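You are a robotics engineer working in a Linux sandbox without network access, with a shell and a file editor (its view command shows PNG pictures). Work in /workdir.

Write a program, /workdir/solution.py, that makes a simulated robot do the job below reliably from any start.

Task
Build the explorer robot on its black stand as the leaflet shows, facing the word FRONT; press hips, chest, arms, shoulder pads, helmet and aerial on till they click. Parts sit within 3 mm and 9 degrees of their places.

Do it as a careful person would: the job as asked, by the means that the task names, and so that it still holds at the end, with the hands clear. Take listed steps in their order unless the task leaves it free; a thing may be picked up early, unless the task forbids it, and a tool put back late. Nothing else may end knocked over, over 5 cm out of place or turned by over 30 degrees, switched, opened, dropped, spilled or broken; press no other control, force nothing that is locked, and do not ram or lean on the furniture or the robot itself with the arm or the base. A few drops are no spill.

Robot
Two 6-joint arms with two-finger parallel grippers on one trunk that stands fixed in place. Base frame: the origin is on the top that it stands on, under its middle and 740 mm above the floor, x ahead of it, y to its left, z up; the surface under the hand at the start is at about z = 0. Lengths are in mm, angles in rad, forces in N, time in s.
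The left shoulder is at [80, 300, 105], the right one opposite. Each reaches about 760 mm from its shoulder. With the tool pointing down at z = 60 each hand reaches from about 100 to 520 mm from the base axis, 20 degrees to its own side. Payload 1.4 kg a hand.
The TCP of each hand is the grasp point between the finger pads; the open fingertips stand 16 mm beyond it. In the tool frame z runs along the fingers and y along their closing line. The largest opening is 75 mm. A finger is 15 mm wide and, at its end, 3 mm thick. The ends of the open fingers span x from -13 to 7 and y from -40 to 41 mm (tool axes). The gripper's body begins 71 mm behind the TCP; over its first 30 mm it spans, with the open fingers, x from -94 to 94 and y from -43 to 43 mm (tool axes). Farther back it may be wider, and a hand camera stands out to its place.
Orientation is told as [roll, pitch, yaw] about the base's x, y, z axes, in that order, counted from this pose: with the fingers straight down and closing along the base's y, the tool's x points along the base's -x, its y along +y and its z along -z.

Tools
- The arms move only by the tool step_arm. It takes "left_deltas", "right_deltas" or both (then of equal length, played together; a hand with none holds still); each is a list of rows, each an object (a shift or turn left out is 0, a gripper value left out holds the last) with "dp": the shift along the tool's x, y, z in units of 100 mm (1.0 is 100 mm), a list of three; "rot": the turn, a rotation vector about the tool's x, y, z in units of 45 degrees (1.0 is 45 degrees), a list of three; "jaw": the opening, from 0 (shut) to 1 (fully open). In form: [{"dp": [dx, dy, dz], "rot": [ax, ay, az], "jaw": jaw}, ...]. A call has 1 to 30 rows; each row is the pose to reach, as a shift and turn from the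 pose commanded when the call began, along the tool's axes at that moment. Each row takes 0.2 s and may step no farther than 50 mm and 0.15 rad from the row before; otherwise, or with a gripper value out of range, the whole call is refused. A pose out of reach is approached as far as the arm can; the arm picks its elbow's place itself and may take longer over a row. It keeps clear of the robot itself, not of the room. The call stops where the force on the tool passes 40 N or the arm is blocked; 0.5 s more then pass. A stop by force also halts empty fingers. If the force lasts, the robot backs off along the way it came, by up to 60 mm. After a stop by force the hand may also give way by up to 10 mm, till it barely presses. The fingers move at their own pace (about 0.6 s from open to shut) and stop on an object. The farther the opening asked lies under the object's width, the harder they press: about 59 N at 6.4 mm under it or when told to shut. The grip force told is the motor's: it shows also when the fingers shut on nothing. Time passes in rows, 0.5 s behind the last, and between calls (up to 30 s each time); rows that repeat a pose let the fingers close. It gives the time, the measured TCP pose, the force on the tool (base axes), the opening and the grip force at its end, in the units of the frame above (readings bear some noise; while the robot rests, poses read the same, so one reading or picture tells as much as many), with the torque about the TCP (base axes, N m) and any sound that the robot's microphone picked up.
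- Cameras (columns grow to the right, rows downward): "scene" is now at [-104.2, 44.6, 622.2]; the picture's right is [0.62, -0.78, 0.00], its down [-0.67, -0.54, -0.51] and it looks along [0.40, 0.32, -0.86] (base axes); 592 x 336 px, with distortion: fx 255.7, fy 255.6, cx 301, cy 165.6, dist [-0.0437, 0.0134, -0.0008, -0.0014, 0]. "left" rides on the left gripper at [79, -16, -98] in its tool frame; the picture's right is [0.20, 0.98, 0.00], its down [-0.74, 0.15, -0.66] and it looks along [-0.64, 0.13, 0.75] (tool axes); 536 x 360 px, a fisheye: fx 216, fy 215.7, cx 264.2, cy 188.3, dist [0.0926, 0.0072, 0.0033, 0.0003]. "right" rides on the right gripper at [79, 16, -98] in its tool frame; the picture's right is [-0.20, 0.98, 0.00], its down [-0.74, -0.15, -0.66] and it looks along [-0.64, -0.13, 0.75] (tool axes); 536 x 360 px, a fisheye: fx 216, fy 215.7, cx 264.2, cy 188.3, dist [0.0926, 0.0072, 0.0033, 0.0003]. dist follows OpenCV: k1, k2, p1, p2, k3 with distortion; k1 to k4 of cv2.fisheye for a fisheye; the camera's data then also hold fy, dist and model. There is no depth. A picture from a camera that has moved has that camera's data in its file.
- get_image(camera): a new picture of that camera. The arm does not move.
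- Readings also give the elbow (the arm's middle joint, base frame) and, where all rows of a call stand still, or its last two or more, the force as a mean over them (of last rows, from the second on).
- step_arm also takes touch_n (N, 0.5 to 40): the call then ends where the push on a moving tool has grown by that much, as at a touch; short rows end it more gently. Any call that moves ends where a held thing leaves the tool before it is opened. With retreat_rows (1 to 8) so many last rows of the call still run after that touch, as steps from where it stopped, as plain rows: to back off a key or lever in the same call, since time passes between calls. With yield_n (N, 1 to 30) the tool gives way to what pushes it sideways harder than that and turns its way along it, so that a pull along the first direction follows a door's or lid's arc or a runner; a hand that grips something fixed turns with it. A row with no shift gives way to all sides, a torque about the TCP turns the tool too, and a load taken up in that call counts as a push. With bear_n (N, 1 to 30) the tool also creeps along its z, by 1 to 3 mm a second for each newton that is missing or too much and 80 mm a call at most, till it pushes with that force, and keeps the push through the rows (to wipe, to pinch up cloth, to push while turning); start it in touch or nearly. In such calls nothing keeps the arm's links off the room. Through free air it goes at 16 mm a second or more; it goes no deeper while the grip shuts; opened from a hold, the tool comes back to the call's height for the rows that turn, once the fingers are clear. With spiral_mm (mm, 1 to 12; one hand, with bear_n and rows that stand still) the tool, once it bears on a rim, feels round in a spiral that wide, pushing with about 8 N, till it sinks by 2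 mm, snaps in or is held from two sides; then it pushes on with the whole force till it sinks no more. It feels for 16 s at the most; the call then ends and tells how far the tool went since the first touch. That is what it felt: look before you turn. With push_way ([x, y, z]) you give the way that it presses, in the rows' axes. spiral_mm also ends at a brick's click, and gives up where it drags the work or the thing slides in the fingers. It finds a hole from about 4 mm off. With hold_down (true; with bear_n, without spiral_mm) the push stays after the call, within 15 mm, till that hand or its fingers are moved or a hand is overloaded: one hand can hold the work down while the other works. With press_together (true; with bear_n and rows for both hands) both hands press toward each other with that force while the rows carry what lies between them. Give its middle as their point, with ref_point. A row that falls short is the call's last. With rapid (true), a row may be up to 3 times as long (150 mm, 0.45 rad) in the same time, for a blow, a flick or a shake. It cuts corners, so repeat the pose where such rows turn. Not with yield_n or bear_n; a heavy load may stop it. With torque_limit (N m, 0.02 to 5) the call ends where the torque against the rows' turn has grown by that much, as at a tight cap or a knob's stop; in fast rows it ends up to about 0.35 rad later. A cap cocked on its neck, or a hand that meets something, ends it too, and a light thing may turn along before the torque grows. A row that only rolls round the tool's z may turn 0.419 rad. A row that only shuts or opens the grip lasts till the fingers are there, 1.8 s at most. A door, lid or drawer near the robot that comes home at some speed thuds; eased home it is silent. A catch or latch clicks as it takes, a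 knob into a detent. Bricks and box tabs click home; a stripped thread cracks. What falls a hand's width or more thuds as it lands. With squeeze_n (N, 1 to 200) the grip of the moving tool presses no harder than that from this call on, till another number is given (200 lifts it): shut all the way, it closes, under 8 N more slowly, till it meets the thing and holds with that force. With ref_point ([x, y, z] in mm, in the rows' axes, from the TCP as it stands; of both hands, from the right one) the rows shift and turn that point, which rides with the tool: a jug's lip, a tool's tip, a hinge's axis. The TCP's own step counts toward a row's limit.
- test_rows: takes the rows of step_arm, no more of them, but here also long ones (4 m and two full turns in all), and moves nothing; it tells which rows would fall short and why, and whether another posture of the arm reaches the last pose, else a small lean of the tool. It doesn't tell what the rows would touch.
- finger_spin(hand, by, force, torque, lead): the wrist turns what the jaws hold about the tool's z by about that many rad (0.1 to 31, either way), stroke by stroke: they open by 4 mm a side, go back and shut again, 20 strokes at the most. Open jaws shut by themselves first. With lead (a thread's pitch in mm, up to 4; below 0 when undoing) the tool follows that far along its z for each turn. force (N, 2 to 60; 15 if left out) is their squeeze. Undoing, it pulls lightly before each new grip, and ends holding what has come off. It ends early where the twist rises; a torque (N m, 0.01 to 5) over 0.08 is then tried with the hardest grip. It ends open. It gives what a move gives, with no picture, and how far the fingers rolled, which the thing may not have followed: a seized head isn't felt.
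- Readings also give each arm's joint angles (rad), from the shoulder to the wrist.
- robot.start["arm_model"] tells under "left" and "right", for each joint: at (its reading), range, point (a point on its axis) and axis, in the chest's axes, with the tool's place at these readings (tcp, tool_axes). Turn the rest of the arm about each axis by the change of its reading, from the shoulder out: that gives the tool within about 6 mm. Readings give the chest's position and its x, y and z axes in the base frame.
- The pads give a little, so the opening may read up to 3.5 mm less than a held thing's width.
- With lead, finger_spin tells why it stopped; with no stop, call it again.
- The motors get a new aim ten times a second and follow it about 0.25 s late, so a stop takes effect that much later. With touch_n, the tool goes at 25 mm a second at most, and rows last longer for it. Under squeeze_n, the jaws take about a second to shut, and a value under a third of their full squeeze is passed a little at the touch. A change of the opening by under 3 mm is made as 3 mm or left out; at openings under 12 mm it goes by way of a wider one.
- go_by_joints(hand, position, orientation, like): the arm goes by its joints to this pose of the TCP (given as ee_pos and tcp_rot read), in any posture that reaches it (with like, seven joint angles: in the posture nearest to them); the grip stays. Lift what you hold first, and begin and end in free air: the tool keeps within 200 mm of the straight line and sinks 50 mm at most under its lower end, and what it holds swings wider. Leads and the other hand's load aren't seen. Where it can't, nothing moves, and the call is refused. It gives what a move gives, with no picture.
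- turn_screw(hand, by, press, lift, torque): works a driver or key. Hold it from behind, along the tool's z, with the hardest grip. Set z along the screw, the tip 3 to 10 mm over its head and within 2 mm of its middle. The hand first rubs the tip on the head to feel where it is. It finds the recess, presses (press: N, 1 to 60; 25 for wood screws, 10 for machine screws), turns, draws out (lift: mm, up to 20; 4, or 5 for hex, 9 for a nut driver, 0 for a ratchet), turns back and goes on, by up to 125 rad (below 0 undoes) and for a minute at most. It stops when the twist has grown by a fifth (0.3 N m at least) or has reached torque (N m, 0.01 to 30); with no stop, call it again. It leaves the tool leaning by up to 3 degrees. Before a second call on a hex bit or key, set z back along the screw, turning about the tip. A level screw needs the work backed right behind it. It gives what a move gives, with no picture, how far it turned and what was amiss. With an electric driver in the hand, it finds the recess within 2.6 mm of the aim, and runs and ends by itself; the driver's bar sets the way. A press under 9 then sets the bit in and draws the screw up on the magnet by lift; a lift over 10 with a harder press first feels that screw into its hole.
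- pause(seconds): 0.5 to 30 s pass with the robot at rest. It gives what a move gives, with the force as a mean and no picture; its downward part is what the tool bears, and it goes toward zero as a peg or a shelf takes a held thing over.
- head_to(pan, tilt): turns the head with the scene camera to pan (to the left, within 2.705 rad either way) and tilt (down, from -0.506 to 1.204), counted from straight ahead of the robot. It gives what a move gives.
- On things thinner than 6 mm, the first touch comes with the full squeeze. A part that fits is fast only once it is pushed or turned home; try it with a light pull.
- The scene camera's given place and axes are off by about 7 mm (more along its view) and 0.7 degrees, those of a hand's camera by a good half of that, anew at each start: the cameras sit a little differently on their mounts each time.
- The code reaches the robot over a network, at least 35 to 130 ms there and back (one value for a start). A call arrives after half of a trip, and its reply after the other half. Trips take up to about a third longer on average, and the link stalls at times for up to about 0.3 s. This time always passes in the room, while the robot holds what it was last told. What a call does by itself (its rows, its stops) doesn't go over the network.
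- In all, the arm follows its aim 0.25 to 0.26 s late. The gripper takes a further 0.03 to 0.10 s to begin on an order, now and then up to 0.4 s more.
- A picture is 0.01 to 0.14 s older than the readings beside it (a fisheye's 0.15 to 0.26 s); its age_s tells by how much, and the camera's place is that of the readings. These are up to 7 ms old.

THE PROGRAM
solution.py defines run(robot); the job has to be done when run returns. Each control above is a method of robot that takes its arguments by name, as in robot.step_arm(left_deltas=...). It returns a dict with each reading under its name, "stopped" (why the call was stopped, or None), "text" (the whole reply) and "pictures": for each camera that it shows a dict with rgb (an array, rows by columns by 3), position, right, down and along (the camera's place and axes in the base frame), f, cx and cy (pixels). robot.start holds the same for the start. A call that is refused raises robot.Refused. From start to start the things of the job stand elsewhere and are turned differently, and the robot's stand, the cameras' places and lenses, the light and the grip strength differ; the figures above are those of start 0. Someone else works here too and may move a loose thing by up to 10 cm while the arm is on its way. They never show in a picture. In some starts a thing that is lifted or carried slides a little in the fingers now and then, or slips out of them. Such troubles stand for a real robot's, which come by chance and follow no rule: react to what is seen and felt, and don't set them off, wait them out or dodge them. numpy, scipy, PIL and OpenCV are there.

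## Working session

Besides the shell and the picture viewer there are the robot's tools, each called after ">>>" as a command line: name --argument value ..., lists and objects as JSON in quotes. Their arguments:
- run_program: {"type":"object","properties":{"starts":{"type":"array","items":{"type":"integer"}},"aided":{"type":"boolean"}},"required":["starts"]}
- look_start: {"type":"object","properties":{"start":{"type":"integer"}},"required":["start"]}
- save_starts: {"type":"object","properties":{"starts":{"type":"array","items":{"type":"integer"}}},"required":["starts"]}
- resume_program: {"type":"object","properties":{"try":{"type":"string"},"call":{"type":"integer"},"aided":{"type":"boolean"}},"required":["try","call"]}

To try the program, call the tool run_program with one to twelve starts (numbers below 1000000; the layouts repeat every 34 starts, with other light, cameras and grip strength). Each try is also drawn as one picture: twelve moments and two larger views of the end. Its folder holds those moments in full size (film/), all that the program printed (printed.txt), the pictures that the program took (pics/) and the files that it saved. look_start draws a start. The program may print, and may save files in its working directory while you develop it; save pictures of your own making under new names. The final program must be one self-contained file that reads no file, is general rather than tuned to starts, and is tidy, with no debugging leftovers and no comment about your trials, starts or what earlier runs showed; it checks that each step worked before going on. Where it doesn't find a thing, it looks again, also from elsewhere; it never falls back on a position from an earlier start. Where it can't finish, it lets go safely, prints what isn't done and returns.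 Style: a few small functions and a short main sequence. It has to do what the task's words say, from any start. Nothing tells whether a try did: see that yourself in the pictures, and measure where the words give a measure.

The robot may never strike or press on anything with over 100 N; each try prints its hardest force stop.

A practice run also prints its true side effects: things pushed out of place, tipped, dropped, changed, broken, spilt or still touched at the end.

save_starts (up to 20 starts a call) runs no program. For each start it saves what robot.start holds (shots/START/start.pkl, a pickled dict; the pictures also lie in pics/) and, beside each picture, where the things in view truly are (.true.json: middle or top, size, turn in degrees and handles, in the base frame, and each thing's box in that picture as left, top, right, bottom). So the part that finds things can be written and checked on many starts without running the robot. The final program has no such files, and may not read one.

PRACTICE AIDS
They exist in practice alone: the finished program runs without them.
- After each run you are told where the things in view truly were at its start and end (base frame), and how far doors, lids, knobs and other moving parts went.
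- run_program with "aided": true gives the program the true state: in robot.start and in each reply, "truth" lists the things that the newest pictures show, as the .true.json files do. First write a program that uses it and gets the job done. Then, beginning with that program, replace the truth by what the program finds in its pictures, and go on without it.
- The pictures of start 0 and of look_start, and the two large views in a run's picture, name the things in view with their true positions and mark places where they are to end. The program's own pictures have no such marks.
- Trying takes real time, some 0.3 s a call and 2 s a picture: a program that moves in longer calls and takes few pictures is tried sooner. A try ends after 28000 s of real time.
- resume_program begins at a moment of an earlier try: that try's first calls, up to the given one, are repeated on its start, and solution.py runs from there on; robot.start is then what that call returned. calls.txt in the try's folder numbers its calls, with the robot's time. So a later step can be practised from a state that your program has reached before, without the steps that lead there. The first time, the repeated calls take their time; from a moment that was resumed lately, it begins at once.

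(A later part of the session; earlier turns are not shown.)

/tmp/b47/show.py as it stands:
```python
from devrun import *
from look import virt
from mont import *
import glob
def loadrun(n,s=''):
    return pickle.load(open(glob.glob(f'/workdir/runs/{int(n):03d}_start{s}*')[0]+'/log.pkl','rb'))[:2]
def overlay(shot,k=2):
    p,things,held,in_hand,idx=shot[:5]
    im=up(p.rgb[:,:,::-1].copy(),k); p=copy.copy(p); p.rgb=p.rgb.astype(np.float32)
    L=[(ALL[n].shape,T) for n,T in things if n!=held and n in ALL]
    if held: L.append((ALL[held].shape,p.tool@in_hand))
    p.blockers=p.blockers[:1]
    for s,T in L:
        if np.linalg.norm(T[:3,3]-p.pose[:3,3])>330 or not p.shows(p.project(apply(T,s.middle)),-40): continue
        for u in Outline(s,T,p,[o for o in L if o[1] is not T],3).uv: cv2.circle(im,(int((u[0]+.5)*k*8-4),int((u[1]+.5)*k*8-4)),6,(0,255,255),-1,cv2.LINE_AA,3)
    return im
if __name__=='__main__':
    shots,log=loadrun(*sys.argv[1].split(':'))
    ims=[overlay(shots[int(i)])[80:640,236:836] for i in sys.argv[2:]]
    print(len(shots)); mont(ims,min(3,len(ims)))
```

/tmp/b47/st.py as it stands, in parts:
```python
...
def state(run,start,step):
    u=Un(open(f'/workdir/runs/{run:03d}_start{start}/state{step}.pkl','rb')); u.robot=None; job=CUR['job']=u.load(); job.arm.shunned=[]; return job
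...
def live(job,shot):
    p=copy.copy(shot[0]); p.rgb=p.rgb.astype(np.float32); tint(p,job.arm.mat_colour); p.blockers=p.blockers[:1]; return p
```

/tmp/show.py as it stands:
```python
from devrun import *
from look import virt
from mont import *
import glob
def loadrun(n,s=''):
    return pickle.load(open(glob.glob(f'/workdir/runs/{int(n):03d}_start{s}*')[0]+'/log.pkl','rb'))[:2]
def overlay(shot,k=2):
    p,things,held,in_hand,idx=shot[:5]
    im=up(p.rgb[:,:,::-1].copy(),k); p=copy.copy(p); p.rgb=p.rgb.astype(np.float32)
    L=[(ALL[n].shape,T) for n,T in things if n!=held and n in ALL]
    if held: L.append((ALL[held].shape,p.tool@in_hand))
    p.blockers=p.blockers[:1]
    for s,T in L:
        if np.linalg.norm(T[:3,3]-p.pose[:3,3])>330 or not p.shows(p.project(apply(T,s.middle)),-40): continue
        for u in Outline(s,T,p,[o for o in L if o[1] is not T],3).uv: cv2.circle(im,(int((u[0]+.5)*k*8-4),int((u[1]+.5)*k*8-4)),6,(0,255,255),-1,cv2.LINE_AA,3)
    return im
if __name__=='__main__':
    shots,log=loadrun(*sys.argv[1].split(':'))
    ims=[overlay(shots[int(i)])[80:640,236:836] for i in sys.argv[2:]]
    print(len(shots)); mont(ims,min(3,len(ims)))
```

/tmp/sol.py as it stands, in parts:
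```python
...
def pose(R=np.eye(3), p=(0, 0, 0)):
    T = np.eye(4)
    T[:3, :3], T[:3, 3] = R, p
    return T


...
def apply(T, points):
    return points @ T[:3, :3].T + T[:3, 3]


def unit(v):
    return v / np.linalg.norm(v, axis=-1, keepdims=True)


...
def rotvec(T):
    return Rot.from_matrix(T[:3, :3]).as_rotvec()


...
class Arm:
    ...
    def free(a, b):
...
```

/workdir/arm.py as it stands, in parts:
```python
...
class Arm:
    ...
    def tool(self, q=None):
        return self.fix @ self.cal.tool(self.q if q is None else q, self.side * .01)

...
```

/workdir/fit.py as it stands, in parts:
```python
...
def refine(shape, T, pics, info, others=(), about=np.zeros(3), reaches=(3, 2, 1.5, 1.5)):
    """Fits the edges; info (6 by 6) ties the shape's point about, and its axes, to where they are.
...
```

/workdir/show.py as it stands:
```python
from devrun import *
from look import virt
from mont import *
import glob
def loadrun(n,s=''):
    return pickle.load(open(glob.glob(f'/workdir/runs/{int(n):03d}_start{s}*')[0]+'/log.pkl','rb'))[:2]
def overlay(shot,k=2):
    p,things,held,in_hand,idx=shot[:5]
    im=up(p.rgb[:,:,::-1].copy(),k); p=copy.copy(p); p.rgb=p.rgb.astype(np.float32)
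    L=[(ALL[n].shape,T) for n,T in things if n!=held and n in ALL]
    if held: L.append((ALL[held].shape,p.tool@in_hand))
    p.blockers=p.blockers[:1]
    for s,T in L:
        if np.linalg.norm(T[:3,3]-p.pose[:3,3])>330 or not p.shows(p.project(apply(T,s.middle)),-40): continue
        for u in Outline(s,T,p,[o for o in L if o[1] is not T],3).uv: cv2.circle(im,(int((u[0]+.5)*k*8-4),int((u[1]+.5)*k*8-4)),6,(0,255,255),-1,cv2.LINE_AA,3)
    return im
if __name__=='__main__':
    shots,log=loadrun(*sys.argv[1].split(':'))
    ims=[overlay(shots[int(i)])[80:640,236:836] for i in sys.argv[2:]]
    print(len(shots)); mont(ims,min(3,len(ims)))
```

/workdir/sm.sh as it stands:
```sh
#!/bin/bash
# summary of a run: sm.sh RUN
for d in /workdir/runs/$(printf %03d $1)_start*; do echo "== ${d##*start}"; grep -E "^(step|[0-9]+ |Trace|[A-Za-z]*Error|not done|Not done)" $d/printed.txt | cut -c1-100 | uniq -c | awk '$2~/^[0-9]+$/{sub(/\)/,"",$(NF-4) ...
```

```bash
cd /workdir && sed -n 291,544p job.py; cat devrun.py
```

```text
        self.fit_held(pic, free)
        T, share, count = locate(seat.support.shape, place, pic, seat.at()[:3, 3], self.near(seat.support, [pic]))
        if share < .12 or count < (40 if share > .28 else 80):
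            note("  WHOLE", share, count, difference(T, place)[[0, 1, 2, 5]] * [1, 1, 1, 57])
            parts = self.all(STAND) + self.built
            figure = Shape(*[(paint, apply(inv(place) @ t.pose, np.array(points))) for t in parts for paint, points in t.shape.solids])
            T, share, count = locate(figure, place, pic, seat.at()[:3, 3])
        if share < .08:
            raise Trouble("the figure is not where it was")
        for part in parts:
            part.pose = moved(part.pose, difference(T, place) @ LEVEL.T @ LEVEL, place[:3, 3])
        self.arm.fix = lifted(self.arm.fix, place[2, 3] - T[2, 3])
        note("  S", share, count, difference(T, place)[[0, 1, 2, 5]] * [1, 1, 1, 57], "at", self.level(seat) - [0, 0, seat.entry],
             "rot", rotvec(inv(seat.at()) @ self.arm.tool() @ self.in_hand) * 57)

    def engage(self, seat, ahead, aside):
        """Sets the held part down just short of its place and slides it outward till it drops in. Tells if it did."""
        arm, kind, entry, out = self.arm, seat.kind, seat.entry, self.arm.outward()
        side, sunk = np.cross(Z, out), lambda: entry - self.level(seat)[2]
        start = lambda: pose(p=(ahead - 3) * out + aside * side) @ seat.at(entry) @ kind.lean
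        arm.slide(lifted(start(), 6) @ inv(self.in_hand), 5)
        self.sight(seat)
        point = apply(self.in_hand, kind.mouth)
        landing = apply(start(), kind.mouth) - apply(arm.tool(), point)
        arm.steer(point, landing + np.vstack([np.linspace(3 * Z, -5 * Z, 5), np.linspace(0 * out, 7.5 * out, 13) - 6.5 * Z]))
        first = self.level(seat) - [0, 0, entry]
        arm.steer(point, np.outer(np.sin(np.arange(1, 9) * np.pi / 3), 2 * side) - np.linspace(3 * Z, min(9, entry + 1 - sunk()) * Z, 8))
        note("  engaged", first, self.level(seat) - [0, 0, entry], np.array(arm.reply["left_wrist_force"]))
        if sunk() > 4:
            self.sight(seat, False)
        return sunk() > 4

    def thread(self, seat):
        """Carries the held part to its peg or hole and gets it started there."""
        self.lift()
        G = inv(self.in_hand)
        self.travel(seat.at(seat.entry + self.headroom(seat, G)) @ seat.kind.lean @ G)
        self.sight(seat)
        for ahead, aside in LANDINGS:
            if self.engage(seat, ahead, aside):
                return
            self.arm.rise(seat.entry + 8 - self.level(seat)[2], 4)
        raise Trouble(f"the {seat.kind.name} does not find its place")

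    def unclicked(self, steps):
        """How many joints of so many steps are not heard to be home."""
        return max(0, sum(step[-1] for step in STEPS[:steps]) - self.arm.snaps + self.arm.pops)

    def press(self, point, steps):
        """Presses down on a point of the tool, harder and harder, till the joints of so many steps have clicked or one pops.

        A push on a shoulder aims between the legs, also while it eases, so as not to lever the hips off."""
        arm, stand, pops = self.arm, self.all(STAND)[0].pose, self.arm.pops
        aside = apply(inv(stand) @ arm.tool(), point)[0]
        base, way = arm.aim.copy(), .1 * arm.outward() - .4 * np.sign(aside) * (abs(aside) > 20) * stand[:3, 0] - Z
        for force in (12, 19, 24, 28, 32, 37, 42, 45):
            arm.push(base, point, force * way)
            if not self.unclicked(steps) or arm.pops > pops:
                break
        note("  press", force, np.array(arm.reply["left_wrist_force"]), arm.snaps, arm.pops)
        arm.push(base, point, .3 * force * way)
        arm.send([base] * 2)

    def poke(self, thing):
        """Presses a pad home with the fingertips, or an arm with one on either side of its peg; a gripped arm would lever the hips off."""
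        arm, corner, gap = self.arm, np.array([FINGER[0][2], 0, FINGER[0][0]]), 0 if thing.kind is PAD else 10
        top = thing.pose @ pose(p=thing.shape.high * Z)
        poses = np.array([top @ pose(tool(heading, lean)) @ pose(p=-corner) for heading in (0, 90, 180, 270) for lean in range(12, 49, 4)])
        costs = comfort(arm, poses) + comfort(arm, lifted(poses, 25)) + 8 * np.abs(poses[:, :3, 1] @ top[:3, 0])
        costs += [np.inf if clearance(arm, arm.joints(lifted(T, 15)), gap + 6, self.obstacles()) < 1 else 0 for T in poses]
        if costs.min() == np.inf:
            raise Trouble(f"there is no way to press the {thing.kind.name}")
        T = poses[costs.argmin()]
        self.travel(lifted(T, 27), gap + 6)
        self.look()
        arm.slide(lifted(T, 5), 5)
        short = lambda: top[:3, 3] - apply(arm.tool(), corner)
        arm.steer(corner, np.linspace(0, short() + 4 * Z, 4)[1:])
        note("  poke", costs.min(), T[2, 2], apply(inv(top) @ arm.tool(), corner))
        arm.jaw(gap)
        arm.steer(corner, np.linspace(0, short() - Z, 4)[1:])
        note("  poke", apply(inv(top) @ arm.tool(), corner))
        if np.linalg.norm(short()) > 5:
            raise Trouble(f"the fingertips miss the {thing.kind.name}")
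        self.press(corner, len(self.built))
        arm.slide(lifted(T, 27))

    def reseat(self, thing):
        """Lifts a part of the figure a little, so that a joint that has popped can catch again, and presses it down."""
        arm, place = self.arm, thing.pose
        try:
            plan = self.grip(thing, lambda: self.choose(thing, thing.pose, lambda G, width: np.hypot(*G[:2, 3]) < 13 and (0, 0), 50))
        finally:
            thing.pose = place
        T = arm.tool()
        for height in (6, 1):
            arm.slide(lifted(T, height), 2)
        self.press(apply(self.in_hand, thing.kind.mouth), len(self.built))
        self.let_go(place, plan.width + 8)

    def secure(self):
        """Sees to the clicks that are still due: after a pop it reseats the trunk, else it presses the last part again."""
        pressed = [thing for thing, step in zip(self.built, STEPS) if step[-1]]
        for attempt in range(5):
            if self.unclicked(len(self.built)) <= self.given_up:
                break
            pops = self.arm.pops
            if pops > self.mended:
                self.reseat([thing for thing in pressed if thing.kind in (HIPS, CHEST, HELMET)][-1])
                self.mended = pops
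            elif pressed[-1].kind in (LEFT_ARM, RIGHT_ARM) or pressed[-1].kind is PAD and attempt % 2 == 0:
                self.poke(pressed[-1])
            else:
                self.reseat(pressed[-1])
        self.given_up, self.mended = self.unclicked(len(self.built)), self.arm.pops

    def mount(self, thing, seat):
        arm, started = self.arm, seat.height_of(thing) is not None
        plan = self.grip(thing, lambda: self.plan_mount(thing, seat))
        if thing.kind is FLAG:
            ways = ((way, self.release(thing, way, inv(self.in_hand), plan.width)) for way in seat.turned(6))
            seat, plan = next(((way, plan._replace(ending=release[1])) for way, release in ways if release), (seat, plan))
            note("  turn", np.degrees(seat.yaw), plan.ending)
        if not started:
            self.thread(seat)
        top = min(self.level(seat)[2], seat.entry - 7)
        for height in np.linspace(top, plan.ending, int(abs(top - plan.ending) / 40) + 2)[1:]:
            arm.slide(pose(p=-.8 * arm.outward()) @ seat.at(height) @ inv(self.in_hand), 6)
            note("  down", self.level(seat), np.array(arm.reply["left_wrist_force"]), "rot", rotvec(inv(seat.at()) @ self.arm.tool() @ self.in_hand) * 57)
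        if seat.click and thing.kind not in (LEFT_ARM, RIGHT_ARM):
            self.press(apply(self.in_hand, thing.kind.mouth), len(self.built) + 1)
        self.let_go(seat.at(), plan.width + 8)
        self.check(thing, seat)

    def check(self, thing, seat):
        """Looks whether a part sits in its place; if so, the step is done."""
        pic = self.look()
        others = self.near(thing, [pic])
        T = search(thing.shape, seat.at(), [pic], np.eye(6)[[2]], [12], others, steps=12)
        T, share, _ = refine(thing.shape, T, [pic], np.diag([3, 3, .1, 1e4, 1e4, 30]), others)
        off = difference(T, seat.at())
        note("  mounted", share, off * [1, 1, 1, 57, 57, 57])
        low = off[2] < 2.5 + 2 * (seat.click + self.unclicked(len(self.built)))
        thing.pose = seat.at(0 if low else off[2]) @ pose(rz(off[5] * (not thing.kind.round)))
        if share < .08 or not low:
            raise Trouble(f"the {thing.kind.name} is not home")
        if thing.kind is not FLAG or self.faces_right(thing, pic):
            self.built.append(thing)

    def faces_right(self, flag, pic):
        """Measures from three sides which way the flag's cloth points."""
        pics = [pic] + self.look_at(apply(flag.pose, CLOTH.middle * Z))
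        others = self.near(flag, pics)
        face(flag, [View(pic, others) for pic in pics], 180)
        flag.pose = refine(flag.shape, flag.pose, pics, np.diag([3, 3, 3, 1e4, 1e4, 30]), others)[0]
        note("  faces", len(pics), np.degrees(difference(flag.pose, self.all(STAND)[0].pose)[5]))
        return abs(difference(flag.pose, self.all(STAND)[0].pose)[5]) < np.radians(5.5)

    def build(self):
        """Mounts the next part, fetching it first if it cannot be mounted from where it is."""
        self.look_ahead()
        for limit in (12, 16, 16, 20, 30, 30, 30, 30):
            seat = self.seat()
            parts = [t for t in self.loose() if t.kind is seat.kind]
            started = [t for t in parts if seat.height_of(t) is not None]
            options = [(self.plan_mount(t, seat, 30), t) for t in started or parts]
            if not options:
                raise Trouble(f"no {seat.kind.name} is to be seen")
            plan, thing = min(options, key=lambda o: o[0].cost if o[0] else 99 - o[1].upright)
            if plan and (started or plan.cost < limit or not self.fetch(thing, 2 * plan.cost)):
                self.mount(thing, seat)
            if thing in self.built:
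                return
            if not plan and (started or not self.fetch(thing)):
                break
        raise Trouble(f"the {seat.kind.name} cannot be brought to its place")

    def free_hand(self):
        """Puts down what the hand holds, and takes the hand away from things."""
        arm, thing = self.arm, self.held
        if arm.balked:
            home = ik(about_base(*SURVEY[0])) - arm.q
            arm.follow([arm.q + home * min(1, 90 / (np.abs(home) @ SWEEP))])
        if thing in self.built:
            return self.let_go(thing.pose, arm.width + 9)
        if thing and arm.holds():
            thing.pose = arm.tool() @ self.in_hand
            if self.seat().height_of(thing) is None:
                if clearance(arm, arm.q, arm.width, self.obstacles(), (thing.shape, self.in_hand), 16) < 15:
                    arm.rise(20)
                return self.set_aside()
            return self.let_go(thing.pose, arm.width + 9)
        if thing:
            self.things.remove(thing)
            self.held = None
        if clearance(arm, arm.q, arm.width, self.obstacles(), far=16) < 15:
            arm.jaw(max(arm.opening, arm.width + 12))
            self.draw_back(*self.loose())

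    def recover(self, doubt):
        """Frees the hand and looks at everything again, the place of the next part too; in doubt, that part is sought anew."""
        self.free_hand()
        if not self.all(STAND):
            self.survey([])
        if not self.all(STAND):
            raise Trouble("the stand is not to be seen")
        seat = self.seat()
        self.survey(self.look_at(apply(seat.at(seat.entry / 2), seat.kind.shape.middle)), doubt and seat.kind)
        for thing in self.all(seat.kind):
            if thing not in self.built and thing.kind is not FLAG and (seat.height_of(thing) or 9) < 2.5:
                thing.pose = seat.at()
                return self.built.append(thing)

    def complete(self, step):
        """Does one step of the leaflet, trying again after any trouble. Tells whether it is done."""
        self.arm.shunned = []
        for attempt in range(10):
            try:
                self.doing = []
                if attempt or self.stale or self.missing():
                    self.recover(attempt % 3 == 2)
                if len(self.built) == step:
                    self.build()
                self.secure()
                return True
            except Exception as trouble:
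                print(f"step {step + 1}: {trouble}")
                note(*[] if isinstance(trouble, Trouble) else [__import__("traceback").format_exc()])
                self.arm.shunned += self.doing
        return len(self.built) > step

    def leave(self):
        """Lets go, takes the hand well clear, and tells what is not done."""
        room = lambda T: clearance(self.arm, self.arm.joints(T), OPEN, self.obstacles(), far=70)
        for T in sorted((self.arm.cal.trunk() @ about_base(*place) for place in SURVEY), key=room, reverse=True)[:4]:
            with suppress(Trouble):
                self.free_hand()
                self.travel(T, OPEN)
                break
        undone = [step[0].name for step in STEPS[len(self.built):]]
        if undone:
            print("not mounted:", ", ".join(undone))
        elif self.unclicked(len(STEPS)):
            print("not done: a joint has not been heard to click home")
        else:
            print("the explorer robot is built")

def run(robot):
    job = Job(robot)
    job.first_survey()
    for step in range(len(STEPS)):
        if not job.complete(step):
            break
    job.leave()
import sys, os, json, pickle, time, traceback
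sys.path.insert(0,'/workdir')
from job import *
np.set_printoptions(precision=2,suppress=True,linewidth=200)
KINDS={'purple boot':BOOT,'white shin':SHIN,'grey thigh':THIGH,'black waist':WAIST,'blue air tank':TANK,'grey backpack':BACKPACK,'flag':FLAG,'yellow lantern':LANTERN,
 'white hip block':HIPS,'purple chest':CHEST,'orange shoulder pad':PAD,'white helmet':HELMET,'orange aerial':AERIAL,'figure stand':STAND}
LEAF=LEAFLET
def from_truth(n):
    out=[]
    for t in json.load(open(f'/workdir/runs/007_start{n}/truth.json')):
        k=KINDS.get(t['name'])
        if t['name']=='white arm': k=LEFT_ARM if t['centre'][0]<330 else RIGHT_ARM
        yaw=t['yaw']
        if k is None and t['name']!='leaflet': continue
        if t['name']=='leaflet': k=LEAF; yaw=t['yaw']
        R=rz(np.radians(yaw)); T=pose(R,np.array(t['centre'])-R@k.shape.middle); T[2,3]=t['foot_top_z'][0]
        out.append(Thing(k,T))
        if k is LANTERN: out.append(Thing(RACK,pose(R,[*(np.array(t['centre'])+R@[0,32,0])[:2],0])))
    return out
class Logger:
    def __init__(s,robot): s.r=robot; s.Refused=robot.Refused; s.start=robot.start; s.log=[]
    def __getattr__(s,name):
        f=getattr(s.r,name)
        def g(**kw):
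            r=f(**kw); s.log.append((name,kw,{k:v for k,v in r.items() if k!='pictures'})); return r
        return g
ALL={k.name:k for k in list(globals().values()) if isinstance(k,Kind)}
class Pk(pickle.Pickler):
    def persistent_id(s,o):
        if isinstance(o,Kind): return ('k',o.name)
        if isinstance(o,Shape):
            for k in ALL.values():
                if k.shape is o: return ('s',k.name)
        if isinstance(o,Logger): return ('r',0)
class Un(pickle.Unpickler):
    def persistent_load(s,i): return s.robot if i[0]=='r' else ALL[i[1]] if i[0]=='k' else ALL[i[1]].shape
SHOTS=[]; CUR={}; T0=time.time()
_look=Arm.look
def logged(self):
    job=CUR['job']; p=_look(self); c=copy.copy(p); c.rgb=p.rgb.astype(np.uint8); c.tints=None
    SHOTS.append((c,[(t.kind.name,t.pose.copy()) for t in job.things],job.held and job.held.kind.name,job.in_hand,len(job.arm.robot.log))); return p
Arm.look=logged
def save_state(job,step):
    Pk(open(f'state{step}.pkl','wb')).dump(job); print('%d %s (call %d) wall %d cpu %d'%(step,STEPS[step][0].name,len(job.arm.robot.log)+CUR.get('base',0),time.time()-T0,time.process_time()))
def resume(robot,run,step,base):
    start=os.getcwd().split('_')[-1]
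    u=Un(open(f'/workdir/runs/{run:03d}_{start}/state{step}.pkl','rb')); u.robot=Logger(robot); job=CUR['job']=u.load(); CUR['base']=base; return job
def setup(robot):
    job=CUR['job']=Job(Logger(robot))
    job.first_survey()
    return job
def gauge(job,truth):
    t=next(t for t in truth if t['name']=='figure stand'); R=rz(np.radians(t['yaw'])); T=pose(R,np.array(t['centre'])-R@STAND.shape.middle); T[2,3]=0
    return T@inv(job.all(STAND)[0].pose)
def drive(robot,first=0,last=20,res=None):
    go(resume(robot,*res) if res else setup(robot),first,last)
def go(job,first,last):
    try:
        for step in range(first,last):
            save_state(job,step)
            if not job.complete(step): break
        if last==20: job.leave()
    except Exception: traceback.print_exc(file=sys.stdout)
    finish(job); print(' '*1500)
def finish(job):
    pickle.dump((SHOTS,job.arm.robot.log),open('log.pkl','wb'))
```

```bash
cd /workdir && cat t126.py; cat st.py; ls runs | tail -20; tar czf /tmp/bk_066.tgz *.py *.sh
```

```text
from st import *
rows=[]
for run,start in [(66,68),(66,145),(66,47),(60,57),(60,58),(60,59),(60,66)]:
    job=state(run,start,6); shots,log=loadrun(run,start)
    for a,b in zip(shots,shots[1:]):
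        if b[2] and not a[2] and b[2] not in ('flag','lantern','tank'):
            kind=ALL[b[2]]; pic=live(job,b); H=b[3]; k=np.abs(H[1,:3]).argmax()
            if abs(H[1,k])<.95: continue
            ang=lambda H: np.degrees(H[[0,2],k]*np.sign(H[1,k]))
            grip=inv(H)[:3,3]; T=pic.tool@H
            D=Rot.align_vectors([Y],[H[:3,k]*np.sign(H[1,k])])[0].as_matrix()
            A=pose(D)@H; 
            firm=np.diag([1,1,1,1e5,1e5,1e5.__float__()]); free=np.diag([.3,.3,.3,100,100,100.])
            s0=refine(kind.shape,T,[pic],firm,[],grip)[1]; s1=refine(kind.shape,pic.tool@A,[pic],firm,[],grip)[1]
            U,s2,_=refine(kind.shape,T,[pic],free,[],grip); V,s3,_=refine(kind.shape,pic.tool@A,[pic],free,[],grip)
            F=inv(pic.tool)@(U if s2>s3 else V)
            rows.append((start,b[2],*ang(H),*ang(F),s0,s1,max(s2,s3)))
R=np.array([r[2:] for r in rows]); big=np.hypot(R[:,0],R[:,1])>2
for r,b in zip(rows,big):
    if b: print(r[0],r[1],np.round(r[2:],2))
print(len(R),'rms gripped',np.sqrt((R[:,:2]**2).mean(0)),'free',np.sqrt((R[:,2:4]**2).mean(0)),'diff',np.sqrt(((R[:,:2]-R[:,2:4])**2).mean(0)),'shares',R[:,4:].mean(0))
for s in dict.fromkeys(r[0] for r in rows):
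    m=np.array([r[0]==s for r in rows]); print(s,np.median(R[m,:4],0),R[m,:4].std(0))
from show import *
def state(run,start,step):
    u=Un(open(f'/workdir/runs/{run:03d}_start{start}/state{step}.pkl','rb')); u.robot=None; job=CUR['job']=u.load(); job.arm.shunned=[]; job.other_hand=getattr(job,'other_hand',pose(p=(299,-241,150))); return job
def listing(job):
    for t in job.things:
        if t not in job.built: print('  ',t.kind.name,t.pose[:3,3].round(0),'up',t.pose[2,:3].round(1),'yaw %d'%np.degrees(np.arctan2(t.pose[1,0],t.pose[0,0])),'az/r %d %d'%job.bearing(t.middle))
lean=lambda T:round(np.degrees(np.arctan2(-T[2,0],-T[2,2])))
def tellplan(p,T=None): print(p and ('cost %.1f w %d'%(p.cost,p.width),p.goal is not None and p.goal[:3,3].round(),p.first[:3,3].round()))
def final(run,start,step,k=-1):
    job=state(run,start,step); shots,log=loadrun(run,start)
    job.things=list(job.built)
    for n,T in shots[k][1]:
        if not any(t.kind.name==n and np.linalg.norm(t.pose[:3,3]-T[:3,3])<8 for t in job.built): job.things.append(Thing(ALL[n],T))
    return job,shots,log
def live(job,shot):
    p=copy.copy(shot[0]); p.rgb=p.rgb.astype(np.float32); tint(p,job.arm.mat_colour); p.blockers=p.blockers[:1]; return p
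058_start26
059_start26
060_start56
060_start57
060_start58
060_start59
060_start60
060_start66
061_start0
062_start56
063_start111
063_start34
063_start43
063_start62
063_start77
064_start60
065_start56
066_start145
066_start47
066_start68
```

```bash
cd /workdir && cat > t127.py <<'E'
from st import *
rows=[]
for run,start in [(66,68),(66,145),(66,47),(60,57),(60,58),(60,59),(60,66)]:
    job=state(run,start,6); shots,log=loadrun(run,start)
    for a,b in zip(shots,shots[1:]):
        if b[2] and not a[2] and b[2] not in ('flag','lantern','tank'):
            kind=ALL[b[2]]; pic=live(job,b); H=b[3]; k=np.abs(H[1,:3]).argmax()
            if abs(H[1,k])<.95: continue
            ang=lambda H: np.degrees(H[[0,2],k]*np.sign(H[1,k]))
            grip=inv(H)[:3,3]; T=pic.tool@H; ray=unit(pic.tool[:3,3]-pic.pose[:3,3])
            A=pose(Rot.align_vectors([Y],[H[:3,k]*np.sign(H[1,k])])[0].as_matrix())@H
            firm=np.diag([1,1,1,1e5,1e5,1e5]); firm[:3,:3]+=1.5*np.outer(ray,ray); free=firm.copy(); free[3:,3:]=np.eye(3)*300
            U,s0,n=refine(kind.shape,T,[pic],firm,[],grip)
            U1,s1,_=refine(kind.shape,U,[pic],free,[],grip); U2,s2,_=refine(kind.shape,pic.tool@A,[pic],free,[],grip)
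            if max(s1,s2)>1.1*s0: print(start,b[2],ang(H).round(1),'%.2f n%d'%(s0,n),'| cur',ang(inv(pic.tool)@U1).round(1),'%.2f'%s1,'| sq',ang(inv(pic.tool)@U2).round(1),'%.2f'%s2, 'hinge',np.degrees(rotvec(inv(pic.tool)@(U1 if s1>s2 else U2)@inv(H))[1]).round(1), 'mouth',(inv(pic.tool)[:3,:3]@(apply(U1 if s1>s2 else U2,kind.mouth)-apply(U,kind.mouth))).round(1))
            rows.append(s0)
print(len(rows))
E
python3 t127.py
```

```text
68 helmet [-0.4  0.7] 0.22 n105 | cur [0.3 0.2] 0.27 | sq [0.4 0. ] 0.27 hinge 1.2 mouth [ 0.3  0.  -0.1]
68 right arm [-0.4  0.5] 0.23 n249 | cur [-0.3 -0.2] 0.27 | sq [-0.4 -0.3] 0.27 hinge -0.7 mouth [ 0.4 -0.5  0.5]
68 left arm [ 3.3 -2.7] 0.20 n233 | cur [ 2.1 -1.9] 0.23 | sq [0.2 0. ] 0.19 hinge 0.6 mouth [ 0.5 -0.4  0.5]
68 shoulder pad [ 2.2 -1.5] 0.33 n62 | cur [ 1.2 -0.5] 0.42 | sq [0.  0.3] 0.41 hinge 1.6 mouth [ 0.3 -0.2 -0.1]
68 shoulder pad [ 3.9 -3.3] 0.34 n60 | cur [ 1.8 -2.7] 0.47 | sq [-0.2 -0.2] 0.53 hinge 0.4 mouth [-0.  -0.4 -0.1]
68 aerial [-0.9  0.3] 0.32 n69 | cur [-0.7 -0.5] 0.37 | sq [-0.7 -0.5] 0.37 hinge 0.3 mouth [ 0.1  0.1 -0. ]
145 helmet [ 2.1 -0.5] 0.15 n118 | cur [ 1.7 -0.7] 0.17 | sq [ 0.8 -0.3] 0.16 hinge 0.8 mouth [ 0.2  0.  -0.1]
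145 aerial [ 4.5 -2.3] 0.21 n102 | cur [ 3.1 -3.4] 0.33 | sq [-0.1  0.4] 0.30 hinge 0.0 mouth [-0.7  0.4 -0.3]
145 right arm [-1.2  0.6] 0.25 n247 | cur [-0.7 -0.3] 0.27 | sq [-0.3 -1. ] 0.30 hinge 0.3 mouth [-0.5 -1.6  0.1]
145 left arm [-2.9  0.6] 0.11 n191 | cur [-2.3  0.1] 0.12 | sq [ 0.6 -2.2] 0.15 hinge -1.0 mouth [-0.7 -0.6  0.7]
145 left arm [ 0.4 -1.3] 0.28 n233 | cur [-0.1 -0.7] 0.33 | sq [-0.2 -0.5] 0.32 hinge 1.0 mouth [ 0.1 -0.4 -0.2]
145 shoulder pad [ 0.2 -0.2] 0.39 n57 | cur [0.2 0. ] 0.44 | sq [0.1 0.2] 0.43 hinge 1.0 mouth [ 0.2 -0.1 -0.1]
47 hips [ 0.1 -0.1] 0.33 n161 | cur [-0.   0.5] 0.36 | sq [0.  0.4] 0.35 hinge 0.6 mouth [ 0.3 -0.3 -0.2]
47 waist [ 0.8 -0.1] 0.31 n110 | cur [ 0.5 -0.4] 0.35 | sq [ 0.2 -0.2] 0.33 hinge 0.5 mouth [-0.   0.   0.1]
47 aerial [ 0.9 -0.1] 0.30 n65 | cur [ 1.  -0.1] 0.34 | sq [0.9 0. ] 0.33 hinge 1.2 mouth [ 0.3 -0.  -0.3]
47 left arm [ 1.3 -1.3] 0.21 n193 | cur [-0.4 -1.5] 0.29 | sq [-0.6 -1.4] 0.29 hinge -0.5 mouth [ 0.1 -0.1  0. ]
47 left arm [-0.3 -0.3] 0.29 n251 | cur [-0.1 -0.3] 0.33 | sq [ 0.  -0.4] 0.32 hinge 0.8 mouth [-0.1 -0.2 -0.4]
47 shoulder pad [ 1.  -1.7] 0.34 n67 | cur [-0.2 -1.2] 0.44 | sq [-0.6 -0.5] 0.45 hinge 2.0 mouth [ 0.4 -0.2 -0.3]
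47 shoulder pad [0.8 0.1] 0.38 n74 | cur [0.2 0.5] 0.45 | sq [-0.   0.6] 0.45 hinge 1.2 mouth [ 0.2 -0.1 -0.1]
47 helmet [-1.1  0.7] 0.30 n134 | cur [-0.8  1. ] 0.34 | sq [-0.1  0.5] 0.29 hinge -0.5 mouth [-0.  -0.1  0.1]
47 aerial [-0.1 -0.5] 0.33 n106 | cur [-0.4 -1.3] 0.37 | sq [-0.5 -1. ] 0.37 hinge 0.7 mouth [ 0.2  0.1 -0.3]
57 boot [ 0.6 -0.7] 0.24 n174 | cur [-0.2 -0.2] 0.27 | sq [-0.3  0. ] 0.27 hinge -0.1 mouth [-0.1 -0.3  0.1]
57 thigh [0.6 0. ] 0.23 n112 | cur [ 0.3 -0.4] 0.26 | sq [-0.1 -0.2] 0.26 hinge -0.9 mouth [-0.4  0.2  0.1]
57 chest [ 1.9 -0.6] 0.19 n285 | cur [ 1.5 -1.5] 0.23 | sq [ 1.5 -1.4] 0.23 hinge 0.2 mouth [ 0.1  0.5 -0. ]
57 waist [-0.5  0.2] 0.21 n91 | cur [-0.9  0.3] 0.26 | sq [-0.5  0.2] 0.25 hinge 1.1 mouth [ 0.1 -0.  -0.1]
57 chest [-0.2 -0.4] 0.13 n287 | cur [-1.  -1.6] 0.20 | sq [-1.  -1.3] 0.17 hinge 0.4 mouth [-0.5  0.9 -0.2]
57 right arm [-1.  -0.6] 0.24 n247 | cur [-0.3 -0.6] 0.27 | sq [-0.3 -0.5] 0.26 hinge -0.0 mouth [-0.2  0.1  0.2]
57 right arm [ 0.2 -0.1] 0.18 n261 | cur [-0.7  0.4] 0.21 | sq [-1.1  0.5] 0.21 hinge 0.1 mouth [0.  0.4 0.2]
57 left arm [ 0.5 -0. ] 0.23 n242 | cur [ 0.1 -0.3] 0.27 | sq [ 0.1 -0.3] 0.26 hinge -1.3 mouth [-0.3 -0.2 -0.1]
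57 left arm [-1.2  1. ] 0.19 n239 | cur [-1.6  1.2] 0.24 | sq [-1.5  0.3] 0.24 hinge 1.6 mouth [ 0.2 -0.9 -0. ]
57 shoulder pad [ 1.  -0.4] 0.27 n77 | cur [ 0.3 -0.3] 0.33 | sq [ 0.2 -0.1] 0.35 hinge 2.0 mouth [ 0.5 -0.1 -0.2]
57 shoulder pad [ 3.2 -1.7] 0.22 n67 | cur [ 1.9 -1.8] 0.32 | sq [ 0.1 -0.2] 0.30 hinge 2.2 mouth [ 0.5 -0.2 -0.2]
57 backpack [-0.3 -0.1] 0.22 n191 | cur [-0.3 -0.1] 0.28 | sq [-0.2 -0.3] 0.28 hinge 1.1 mouth [ 0.4 -0.  -0.2]
57 helmet [ 0.9 -1.1] 0.09 n129 | cur [ 1.5 -1.7] 0.10 | sq [0.3 0.3] 0.11 hinge 0.4 mouth [ 0.2 -0.4 -0. ]
57 aerial [0.5 0. ] 0.22 n68 | cur [-0.1  0.8] 0.25 | sq [-0.5  0.5] 0.26 hinge -0.2 mouth [-0.1 -0.1  0.1]
58 chest [ 2.6 -2.2] 0.24 n287 | cur [ 1.3 -2.3] 0.37 | sq [ 1.2 -2.3] 0.36 hinge -0.1 mouth [-0.4  0.   0.3]
58 aerial [0.3 1. ] 0.29 n70 | cur [-0.2  1.2] 0.32 | sq [-0.3  1.1] 0.32 hinge 0.2 mouth [ 0. -0. -0.]
58 hips [0.2 0.6] 0.29 n156 | cur [0.  1.2] 0.33 | sq [0.1 1.2] 0.32 hinge 0.2 mouth [ 0.2 -0.3 -0.1]
58 waist [0.5 0.7] 0.35 n93 | cur [-0.2  0.9] 0.40 | sq [-0.2  0.7] 0.38 hinge 0.6 mouth [ 0.  -0.1  0. ]
58 chest [ 0.6 -0.8] 0.06 n290 | cur [ 1.6 -1.4] 0.08 | sq [ 0.8 -0.3] 0.06 hinge -0.1 mouth [-0.2  0.1  0.2]
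58 chest [ 1.3 -1.1] 0.17 n304 | cur [ 0.2 -2.3] 0.27 | sq [ 0.1 -2.1] 0.24 hinge -0.0 mouth [-0.5  0.6  0. ]
58 right arm [-0.1 -0.1] 0.28 n246 | cur [-1.   0.4] 0.37 | sq [-1.1  0.4] 0.36 hinge 0.6 mouth [ 0. -0. -0.]
58 left arm [ 1.8 -0.9] 0.17 n255 | cur [ 0.2 -0.2] 0.28 | sq [0.1 0. ] 0.27 hinge 3.0 mouth [ 1.  -1.1  0.4]
58 shoulder pad [ 1.7 -0.7] 0.35 n70 | cur [ 1.1 -1.1] 0.41 | sq [ 0.4 -0.6] 0.40 hinge 1.4 mouth [ 0.2  0.  -0.1]
58 shoulder pad [0.5 0.1] 0.35 n68 | cur [ 0.8 -0.1] 0.43 | sq [ 0.3 -0.8] 0.38 hinge 1.1 mouth [ 0.2 -0.  -0.3]
58 aerial [-1.1 -0.1] 0.28 n69 | cur [-1.2  0.4] 0.32 | sq [-0.6  0.6] 0.30 hinge 0.8 mouth [ 0.2 -0.1 -0.1]
59 thigh [ 0.9 -0.2] 0.35 n112 | cur [1.2 0.2] 0.38 | sq [0.9 0.4] 0.38 hinge 0.2 mouth [ 0.  -0.2 -0. ]
59 helmet [ 1.3 -0.3] 0.20 n114 | cur [1.1 0.1] 0.21 | sq [0.8 0.4] 0.22 hinge 0.5 mouth [ 0.1 -0.2 -0.1]
59 right arm [-1.5  2.4] 0.26 n217 | cur [-0.2  1. ] 0.32 | sq [-0.2  0.9] 0.33 hinge -0.1 mouth [-0.3 -1.1  0.1]
59 chest [0.1 0.6] 0.09 n313 | cur [ 0.1 -1.5] 0.14 | sq [ 0.1 -1.6] 0.15 hinge 0.6 mouth [ 0.1  1.1 -0.4]
59 chest [-0.1 -0.1] 0.24 n303 | cur [-0.5 -1.2] 0.28 | sq [-0.5 -1.2] 0.27 hinge 0.1 mouth [-0.2  0.6 -0. ]
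59 left arm [-0.1  1.8] 0.20 n234 | cur [-0.4  1.3] 0.33 | sq [-0.5  1.2] 0.32 hinge 1.2 mouth [ 0.1 -0.7  0.1]
59 shoulder pad [0.4 0.2] 0.38 n74 | cur [ 0.6 -0. ] 0.43 | sq [ 0.5 -0. ] 0.43 hinge 1.6 mouth [ 0.4 -0.  -0.2]
59 shoulder pad [ 0.5 -1.5] 0.34 n64 | cur [ 0.2 -2. ] 0.42 | sq [-0.2 -1.3] 0.41 hinge 1.2 mouth [ 0.2  0.  -0.2]
59 helmet [ 0.4 -0.8] 0.28 n129 | cur [-0.1 -0.9] 0.33 | sq [-0.4 -0.6] 0.32 hinge -1.0 mouth [-0.2  0.1 -0. ]
66 shin [ 0.9 -2.2] 0.25 n154 | cur [ 1.  -1.3] 0.27 | sq [ 0.8 -1.1] 0.27 hinge 0.3 mouth [ 0.1 -0.4  0. ]
66 thigh [ 2.1 -0.8] 0.23 n110 | cur [ 1.1 -0.5] 0.26 | sq [0.4 0.2] 0.27 hinge 0.2 mouth [ 0.  -0.2 -0. ]
66 chest [ 1.5 -1.1] 0.18 n251 | cur [-0.1 -1.6] 0.27 | sq [ 0.2 -1.6] 0.21 hinge -0.7 mouth [-1.4  0.4  0.1]
66 aerial [ 3.1 -4.1] 0.18 n58 | cur [ 2.4 -4.3] 0.20 | sq [ 1.5 -1.3] 0.19 hinge -1.4 mouth [-0.7  0.1 -0.3]
66 hips [ 0.4 -0.3] 0.32 n146 | cur [ 0.3 -0.1] 0.36 | sq [ 0.3 -0.1] 0.34 hinge 0.4 mouth [ 0.3 -0.1 -0.2]
66 chest [ 2.6 -2.5] 0.23 n263 | cur [ 1.7 -3.8] 0.34 | sq [ 1.7 -3.5] 0.31 hinge -0.3 mouth [-0.   0.7 -0.5]
66 left arm [ 0.3 -0.1] 0.37 n246 | cur [-0.3 -0.3] 0.44 | sq [-0.3 -0.3] 0.44 hinge 0.9 mouth [ 0.1 -0.3 -0. ]
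66 shoulder pad [ 2.4 -1.9] 0.38 n62 | cur [ 1.3 -1.9] 0.48 | sq [ 0.4 -0.7] 0.48 hinge 1.6 mouth [ 0.3  0.  -0.2]
66 helmet [ 1.2 -0.3] 0.22 n120 | cur [ 0.9 -1.5] 0.28 | sq [ 0.4 -1.2] 0.27 hinge -1.2 mouth [-0.3  0.5 -0.1]
155
```

```bash
cd /workdir && cat > t128.py <<'E'
from st import *
for run,start in [(66,68),(66,145),(66,47),(60,57),(60,58),(60,59),(60,66)]:
    job=state(run,start,6); shots,log=loadrun(run,start)
    for z,a,b in zip(shots,shots[1:],shots[2:]):
        if b[2] and a[2] and not z[2] and b[2] not in ('flag','lantern','tank'):
            kind=ALL[b[2]]; pic=live(job,a); H=a[3]; k=np.abs(H[1,:3]).argmax()
            if abs(H[1,k])<.95: continue
            ang=lambda H: np.degrees(H[[0,2],k]*np.sign(H[1,k]))
            if np.hypot(*ang(H))<2: continue
            out=[]
            for shot in (a,b):
                pic=live(job,shot); grip=inv(H)[:3,3]; T=pic.tool@H; ray=unit(pic.tool[:3,3]-pic.pose[:3,3])
                A=pose(Rot.align_vectors([Y],[H[:3,k]*np.sign(H[1,k])])[0].as_matrix())@H
                firm=np.diag([1,1,1,1e5,1e5,1e5]); firm[:3,:3]+=1.5*np.outer(ray,ray); free=firm.copy(); free[3:,3:]=np.eye(3)*300
                U,s0,n=refine(kind.shape,T,[pic],firm,[],grip); s3=refine(kind.shape,pic.tool@A,[pic],firm,[],grip)[1]
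                U1,s1,_=refine(kind.shape,U,[pic],free,[],grip); U1,s1,_=refine(kind.shape,U1,[pic],free,[],grip); U2,s2,_=refine(kind.shape,pic.tool@A,[pic],free,[],grip)
                out+=['|| %.2f sq %.2f'%(s0,s3),'cur',ang(inv(pic.tool)@U1).round(1),'%.2f'%s1,'sq',ang(inv(pic.tool)@U2).round(1),'%.2f'%s2]
            print(start,b[2],ang(H).round(1),*out)
E
python3 t128.py
```

```text
68 left arm [ 3.3 -2.7] || 0.20 sq 0.13 cur [ 1.1 -1.4] 0.22 sq [0.2 0. ] 0.19 || 0.19 sq 0.14 cur [-0.5 -0.2] 0.28 sq [ 0.5 -0.4] 0.19
68 shoulder pad [ 2.2 -1.5] || 0.33 sq 0.37 cur [0.7 0. ] 0.44 sq [0.  0.3] 0.41 || 0.35 sq 0.38 cur [ 0.  -0.6] 0.49 sq [-0.2 -0.1] 0.44
68 shoulder pad [ 3.9 -3.3] || 0.34 sq 0.51 cur [ 0.9 -2. ] 0.49 sq [-0.2 -0.2] 0.53 || 0.32 sq 0.42 cur [ 1.5 -2.2] 0.39 sq [-0.1  0.1] 0.42
145 chest [ 2.3 -1.3] || 0.30 sq 0.14 cur [ 2.7 -2.1] 0.33 sq [ 2.6 -1.8] 0.32 || 0.30 sq 0.14 cur [ 2.6 -2.1] 0.32 sq [ 2.5 -1.9] 0.32
47 chest [ 1.5 -2.1] || 0.31 sq 0.16 cur [ 1.1 -2.7] 0.33 sq [ 1.1 -2.7] 0.33 || 0.31 sq 0.17 cur [ 1.1 -2.7] 0.34 sq [ 1.1 -2.6] 0.34
57 shin [ 1.6 -1.8] || 0.19 sq 0.19 cur [ 1.4 -1.7] 0.20 sq [ 0.6 -0.8] 0.18 || 0.22 sq 0.20 cur [ 1.5 -2. ] 0.23 sq [ 0.8 -1.1] 0.20
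57 shoulder pad [ 3.2 -1.7] || 0.22 sq 0.28 cur [ 1.6 -1.8] 0.34 sq [ 0.1 -0.2] 0.30 || 0.22 sq 0.24 cur [-0.1 -1.8] 0.29 sq [-0.9 -0.5] 0.26
59 shin [ 1.9 -1.3] || 0.26 sq 0.24 cur [ 1.6 -0.9] 0.27 sq [ 1.2 -0.4] 0.26 || 0.26 sq 0.23 cur [ 1.6 -1. ] 0.25 sq [ 1.  -0.4] 0.25
66 shin [ 0.9 -2.2] || 0.25 sq 0.23 cur [ 1.1 -1.2] 0.27 sq [ 0.8 -1.1] 0.27 || 0.25 sq 0.24 cur [ 1.4 -1.4] 0.28 sq [ 0.8 -1.1] 0.28
66 thigh [ 2.1 -0.8] || 0.23 sq 0.26 cur [ 0.8 -0.2] 0.27 sq [0.4 0.2] 0.27 || 0.23 sq 0.24 cur [ 0.8 -0.1] 0.26 sq [0.4 0.3] 0.26
66 chest [ 2.6 -2.5] || 0.23 sq 0.14 cur [ 1.6 -3.9] 0.36 sq [ 1.7 -3.5] 0.31 || 0.23 sq 0.15 cur [ 1.6 -4. ] 0.34 sq [ 1.7 -3.4] 0.30
66 shoulder pad [ 2.4 -1.9] || 0.38 sq 0.39 cur [ 1.1 -1.8] 0.50 sq [ 0.4 -0.7] 0.48 || 0.37 sq 0.35 cur [ 0.9 -1.9] 0.45 sq [ 0.  -0.8] 0.43
```

```bash
cd /workdir && ls runs/066_start47 | tr '\n' ' '; ls runs/066_start47/pics | wc -l; ls runs/066_start47/pics | head -8; head -c 1200 runs/066_start47/calls.txt; cat runs/066_start47/pics/002_left.json; ./sm.sh 066 | tail -8 | cut -c1-600; cat show.py | head -20
```

```text
calls.txt film film.png log.pkl pics printed.txt solution.py state0.pkl state1.pkl state10.pkl state11.pkl state12.pkl state13.pkl state14.pkl state15.pkl state16.pkl state17.pkl state18.pkl state19.pkl state2.pkl state3.pkl state4.pkl state5.pkl state6.pkl state7.pkl state8.pkl state9.pkl 448
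000_left.json
000_left.png
000_right.json
000_right.png
000_scene.json
000_scene.png
005_left.json
005_left.png
1 1.3 s go_by_joints
2 2.6 s step_arm
3 5.2 s step_arm
4 5.3 s get_image
5 7.2 s step_arm
6 7.3 s get_image
7 9.0 s step_arm
8 9.1 s get_image
9 11.6 s step_arm
10 11.7 s get_image
11 13.4 s step_arm
12 13.5 s get_image
13 15.8 s step_arm
14 15.9 s get_image
15 18.4 s step_arm
16 18.5 s get_image
17 20.4 s step_arm
18 20.5 s get_image
19 22.5 s step_arm
20 22.6 s get_image
21 24.9 s step_arm
22 25.0 s get_image
23 26.9 s step_arm
24 27.0 s get_image
25 29.5 s step_arm
26 29.6 s get_image
27 65.9 s step_arm
28 66.0 s get_image
29 68.4 s step_arm
30 69.9 s step_arm
31 70.1 s get_image
32 72.1 s step_arm
33 76.6 s step_arm
34 76.8 s get_image
35 78.7 s step_arm
36 78.8 s get_image
37 83.7 s step_arm
38 86.3 s step_arm
39 86.5 s get_image
40 88.5 s step_arm
41 90.4 s step_arm
42 91.7 s step_arm
43 93.9 s step_arm
44 94.0 s get_image
45 100.0 s step_arm
46 100.2 s get_image
47 108.0 s step_arm
48 108.1 s get_image
49 112.6 s step_arm
50 112.7 s get_image
51 115.9 s step_arm
52 116.0 s get_image
53 118.5 s step_arm
54 118.7 s get_image
55 122.7 s step_arm
56 122.8 s get_image
57 126.6 s step_arm
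58 126.8 s get_image
59 130.6 s step_arm
60 130.8 s get_image
61 134.2 s step_arm
62 134.3 s     step 13: the shoulder pad cannot be brought to its place x10

== 21
0:26 1:44 2:64 3:82 4:125 5:145 6:164 7:277 
    step 8: the aerial is out of reach
8:419 9:453 10:483 11:584 12:611 13:649 14:669 15:688 16:707 17:729 
    step 18: the figure is not where it was
18:802 19:823 
from devrun import *
from look import virt
from mont import *
import glob
def loadrun(n,s=''):
    return pickle.load(open(glob.glob(f'/workdir/runs/{int(n):03d}_start{s}*')[0]+'/log.pkl','rb'))[:2]
def overlay(shot,k=2):
    p,things,held,in_hand,idx=shot[:5]
    im=up(p.rgb[:,:,::-1].copy(),k); p=copy.copy(p); p.rgb=p.rgb.astype(np.float32)
    L=[(ALL[n].shape,T) for n,T in things if n!=held and n in ALL]
    if held: L.append((ALL[held].shape,p.tool@in_hand))
    p.blockers=p.blockers[:1]
    for s,T in L:
        if np.linalg.norm(T[:3,3]-p.pose[:3,3])>330 or not p.shows(p.project(apply(T,s.middle)),-40): continue
        for u in Outline(s,T,p,[o for o in L if o[1] is not T],3).uv: cv2.circle(im,(int((u[0]+.5)*k*8-4),int((u[1]+.5)*k*8-4)),6,(0,255,255),-1,cv2.LINE_AA,3)
    return im
if __name__=='__main__':
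    shots,log=loadrun(*sys.argv[1].split(':'))
    ims=[overlay(shots[int(i)])[80:640,236:836] for i in sys.argv[2:]]
    print(len(shots)); mont(ims,min(3,len(ims)))cat: runs/066_start47/pics/002_left.json: No such file or directory
```

```bash
cd /workdir && cat runs/066_start47/pics/005_left.json; echo; tail -3 runs/066_start47/calls.txt; grep -c get_image runs/066_start47/calls.txt; ls runs/066_start47/pics | tail -3; grep -E '^(0|19) ' runs/066_start47/printed.txt; python3 - <<'E'
from st import *
shots,log=loadrun(66,47)
print(len(log)); print(log[0]); print(log[3][2])
E
cat runs/066_start47/pics/000_left.json; ls shots | tr '\n' ' '
```

```text
{"position": [249.9, 311.5, 261.2], "right": [-0.3281, 0.9431, -0.0532], "down": [0.5317, 0.2311, 0.8148], "along": [0.7808, 0.2391, -0.5772], "f": 216.0, "cx": 264.2, "cy": 188.3, "fy": 215.7, "dist": [0.0926, 0.0072, 0.0033, 0.0003], "model": "fisheye", "age_s": 0.221}
731 1707.3 s get_image
732 1715.4 s step_arm
733 1716.6 s step_arm
221
787_left.png
789_left.json
789_left.png
0 boot (call 26) wall 66 cpu 34
19 flag (call 706) wall 1108 cpu 336
733
('go_by_joints', {'hand': 'left', 'position': [186.69999999999993, 628.9000000000001, 107.99999999999989], 'orientation': [0.002000000000000191, 0.008999999999999897, 0.017999999999999898]}, {'stopped': None, 'text': 't: 1.3\nleft_ee_pos: [186.5, 629.1, 108.0]\nleft_tcp_rot: [0.002, 0.009, 0.018]\nleft_wrist_force: [0.4, 0.7, -1.1]\nleft_ft_torque: [0.01, 0.01, -0.04]\nleft_width: 75.0\nleft_gripper_force: 0.1\nleft_joint angles: [-1.089, 0.387, 0.0, 1.431, 1.326, 1.58, -1.072]\nleft_elbow: [115.0, 406.0, 350.1]\nright_ee_pos: [298.0, -241.4, 125.8]\nright_tcp_rot: [0.011, 0.016, 0.01]\nright_wrist_force: [1.3, -0.5, 1.0]\nright_ft_torque: [0.05, 0.03, 0.01]\nright_width: 75.0\nright_gripper_force: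 0.0\nright_joint angles: [0.199, 0.073, 0.0, 1.749, 1.332, 1.559, 0.188]\nright_elbow: [98.0, -292.0, 367.9]\nchest position: [0.0, 0.1, 105.0]\nchest axes: [[1.0, 0.0, 0.0], [0.0, 1.0, 0.0], [0.0, 0.0, 1.0]]\nhead pan, tilt: [0.426, 0.918]', 't': 1.3, 'left_ee_pos': [186.5, 629.1, 108.0], 'left_tcp_rot': [0.002, 0.009, 0.018], 'left_wrist_force': [0.4, 0.7, -1.1], 'left_ft_torque': [0.01, 0.01, -0.04], 'left_width': 75.0, 'left_gripper_force': 0.1, 'left_joint angles': [-1.089, 0.387, 0.0, 1.431, 1.326, 1.58, -1.072], 'left_elbow': [115.0, 406.0, 350.1], 'right_ee_pos': [298.0, -241.4, 125.8], 'right_tcp_rot': [0.011, 0.016, 0.01], 'right_wrist_force': [1.3, -0.5, 1.0], 'right_ft_torque': [0.05, 0.03, 0.01], 'right_width': 75.0, 'right_gripper_force': 0.0, 'right_joint angles': [0.199, 0.073, 0.0, 1.749, 1.332, 1.559, 0.188], 'right_elbow': [98.0, -292.0, 367.9], 'chest position': [0.0, 0.1, 105.0], 'chest axes': [[1.0, 0.0, 0.0], [0.0, 1.0, 0.0], [0.0, 0.0, 1.0]], 'head pan, tilt': [0.426, 0.918]})
{'stopped': None, 'text': 'taken', 'taken': ''}
{"position": [109.3, 612.3, 206.4], "right": [-0.2214, 0.9752, 0.0024], "down": [0.7412, 0.1667, 0.6504], "along": [0.6338, 0.1458, -0.7597], "f": 216.0, "cx": 264.2, "cy": 188.3, "fy": 215.7, "dist": [0.0926, 0.0072, 0.0033, 0.0003], "model": "fisheye", "age_s": 0.235}0 1 10 11 12 13 14 15 16 17 18 19 2 22 23 24 25 26 27 28 29 3 30 31 32 33 4 5 6 7 9 
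```

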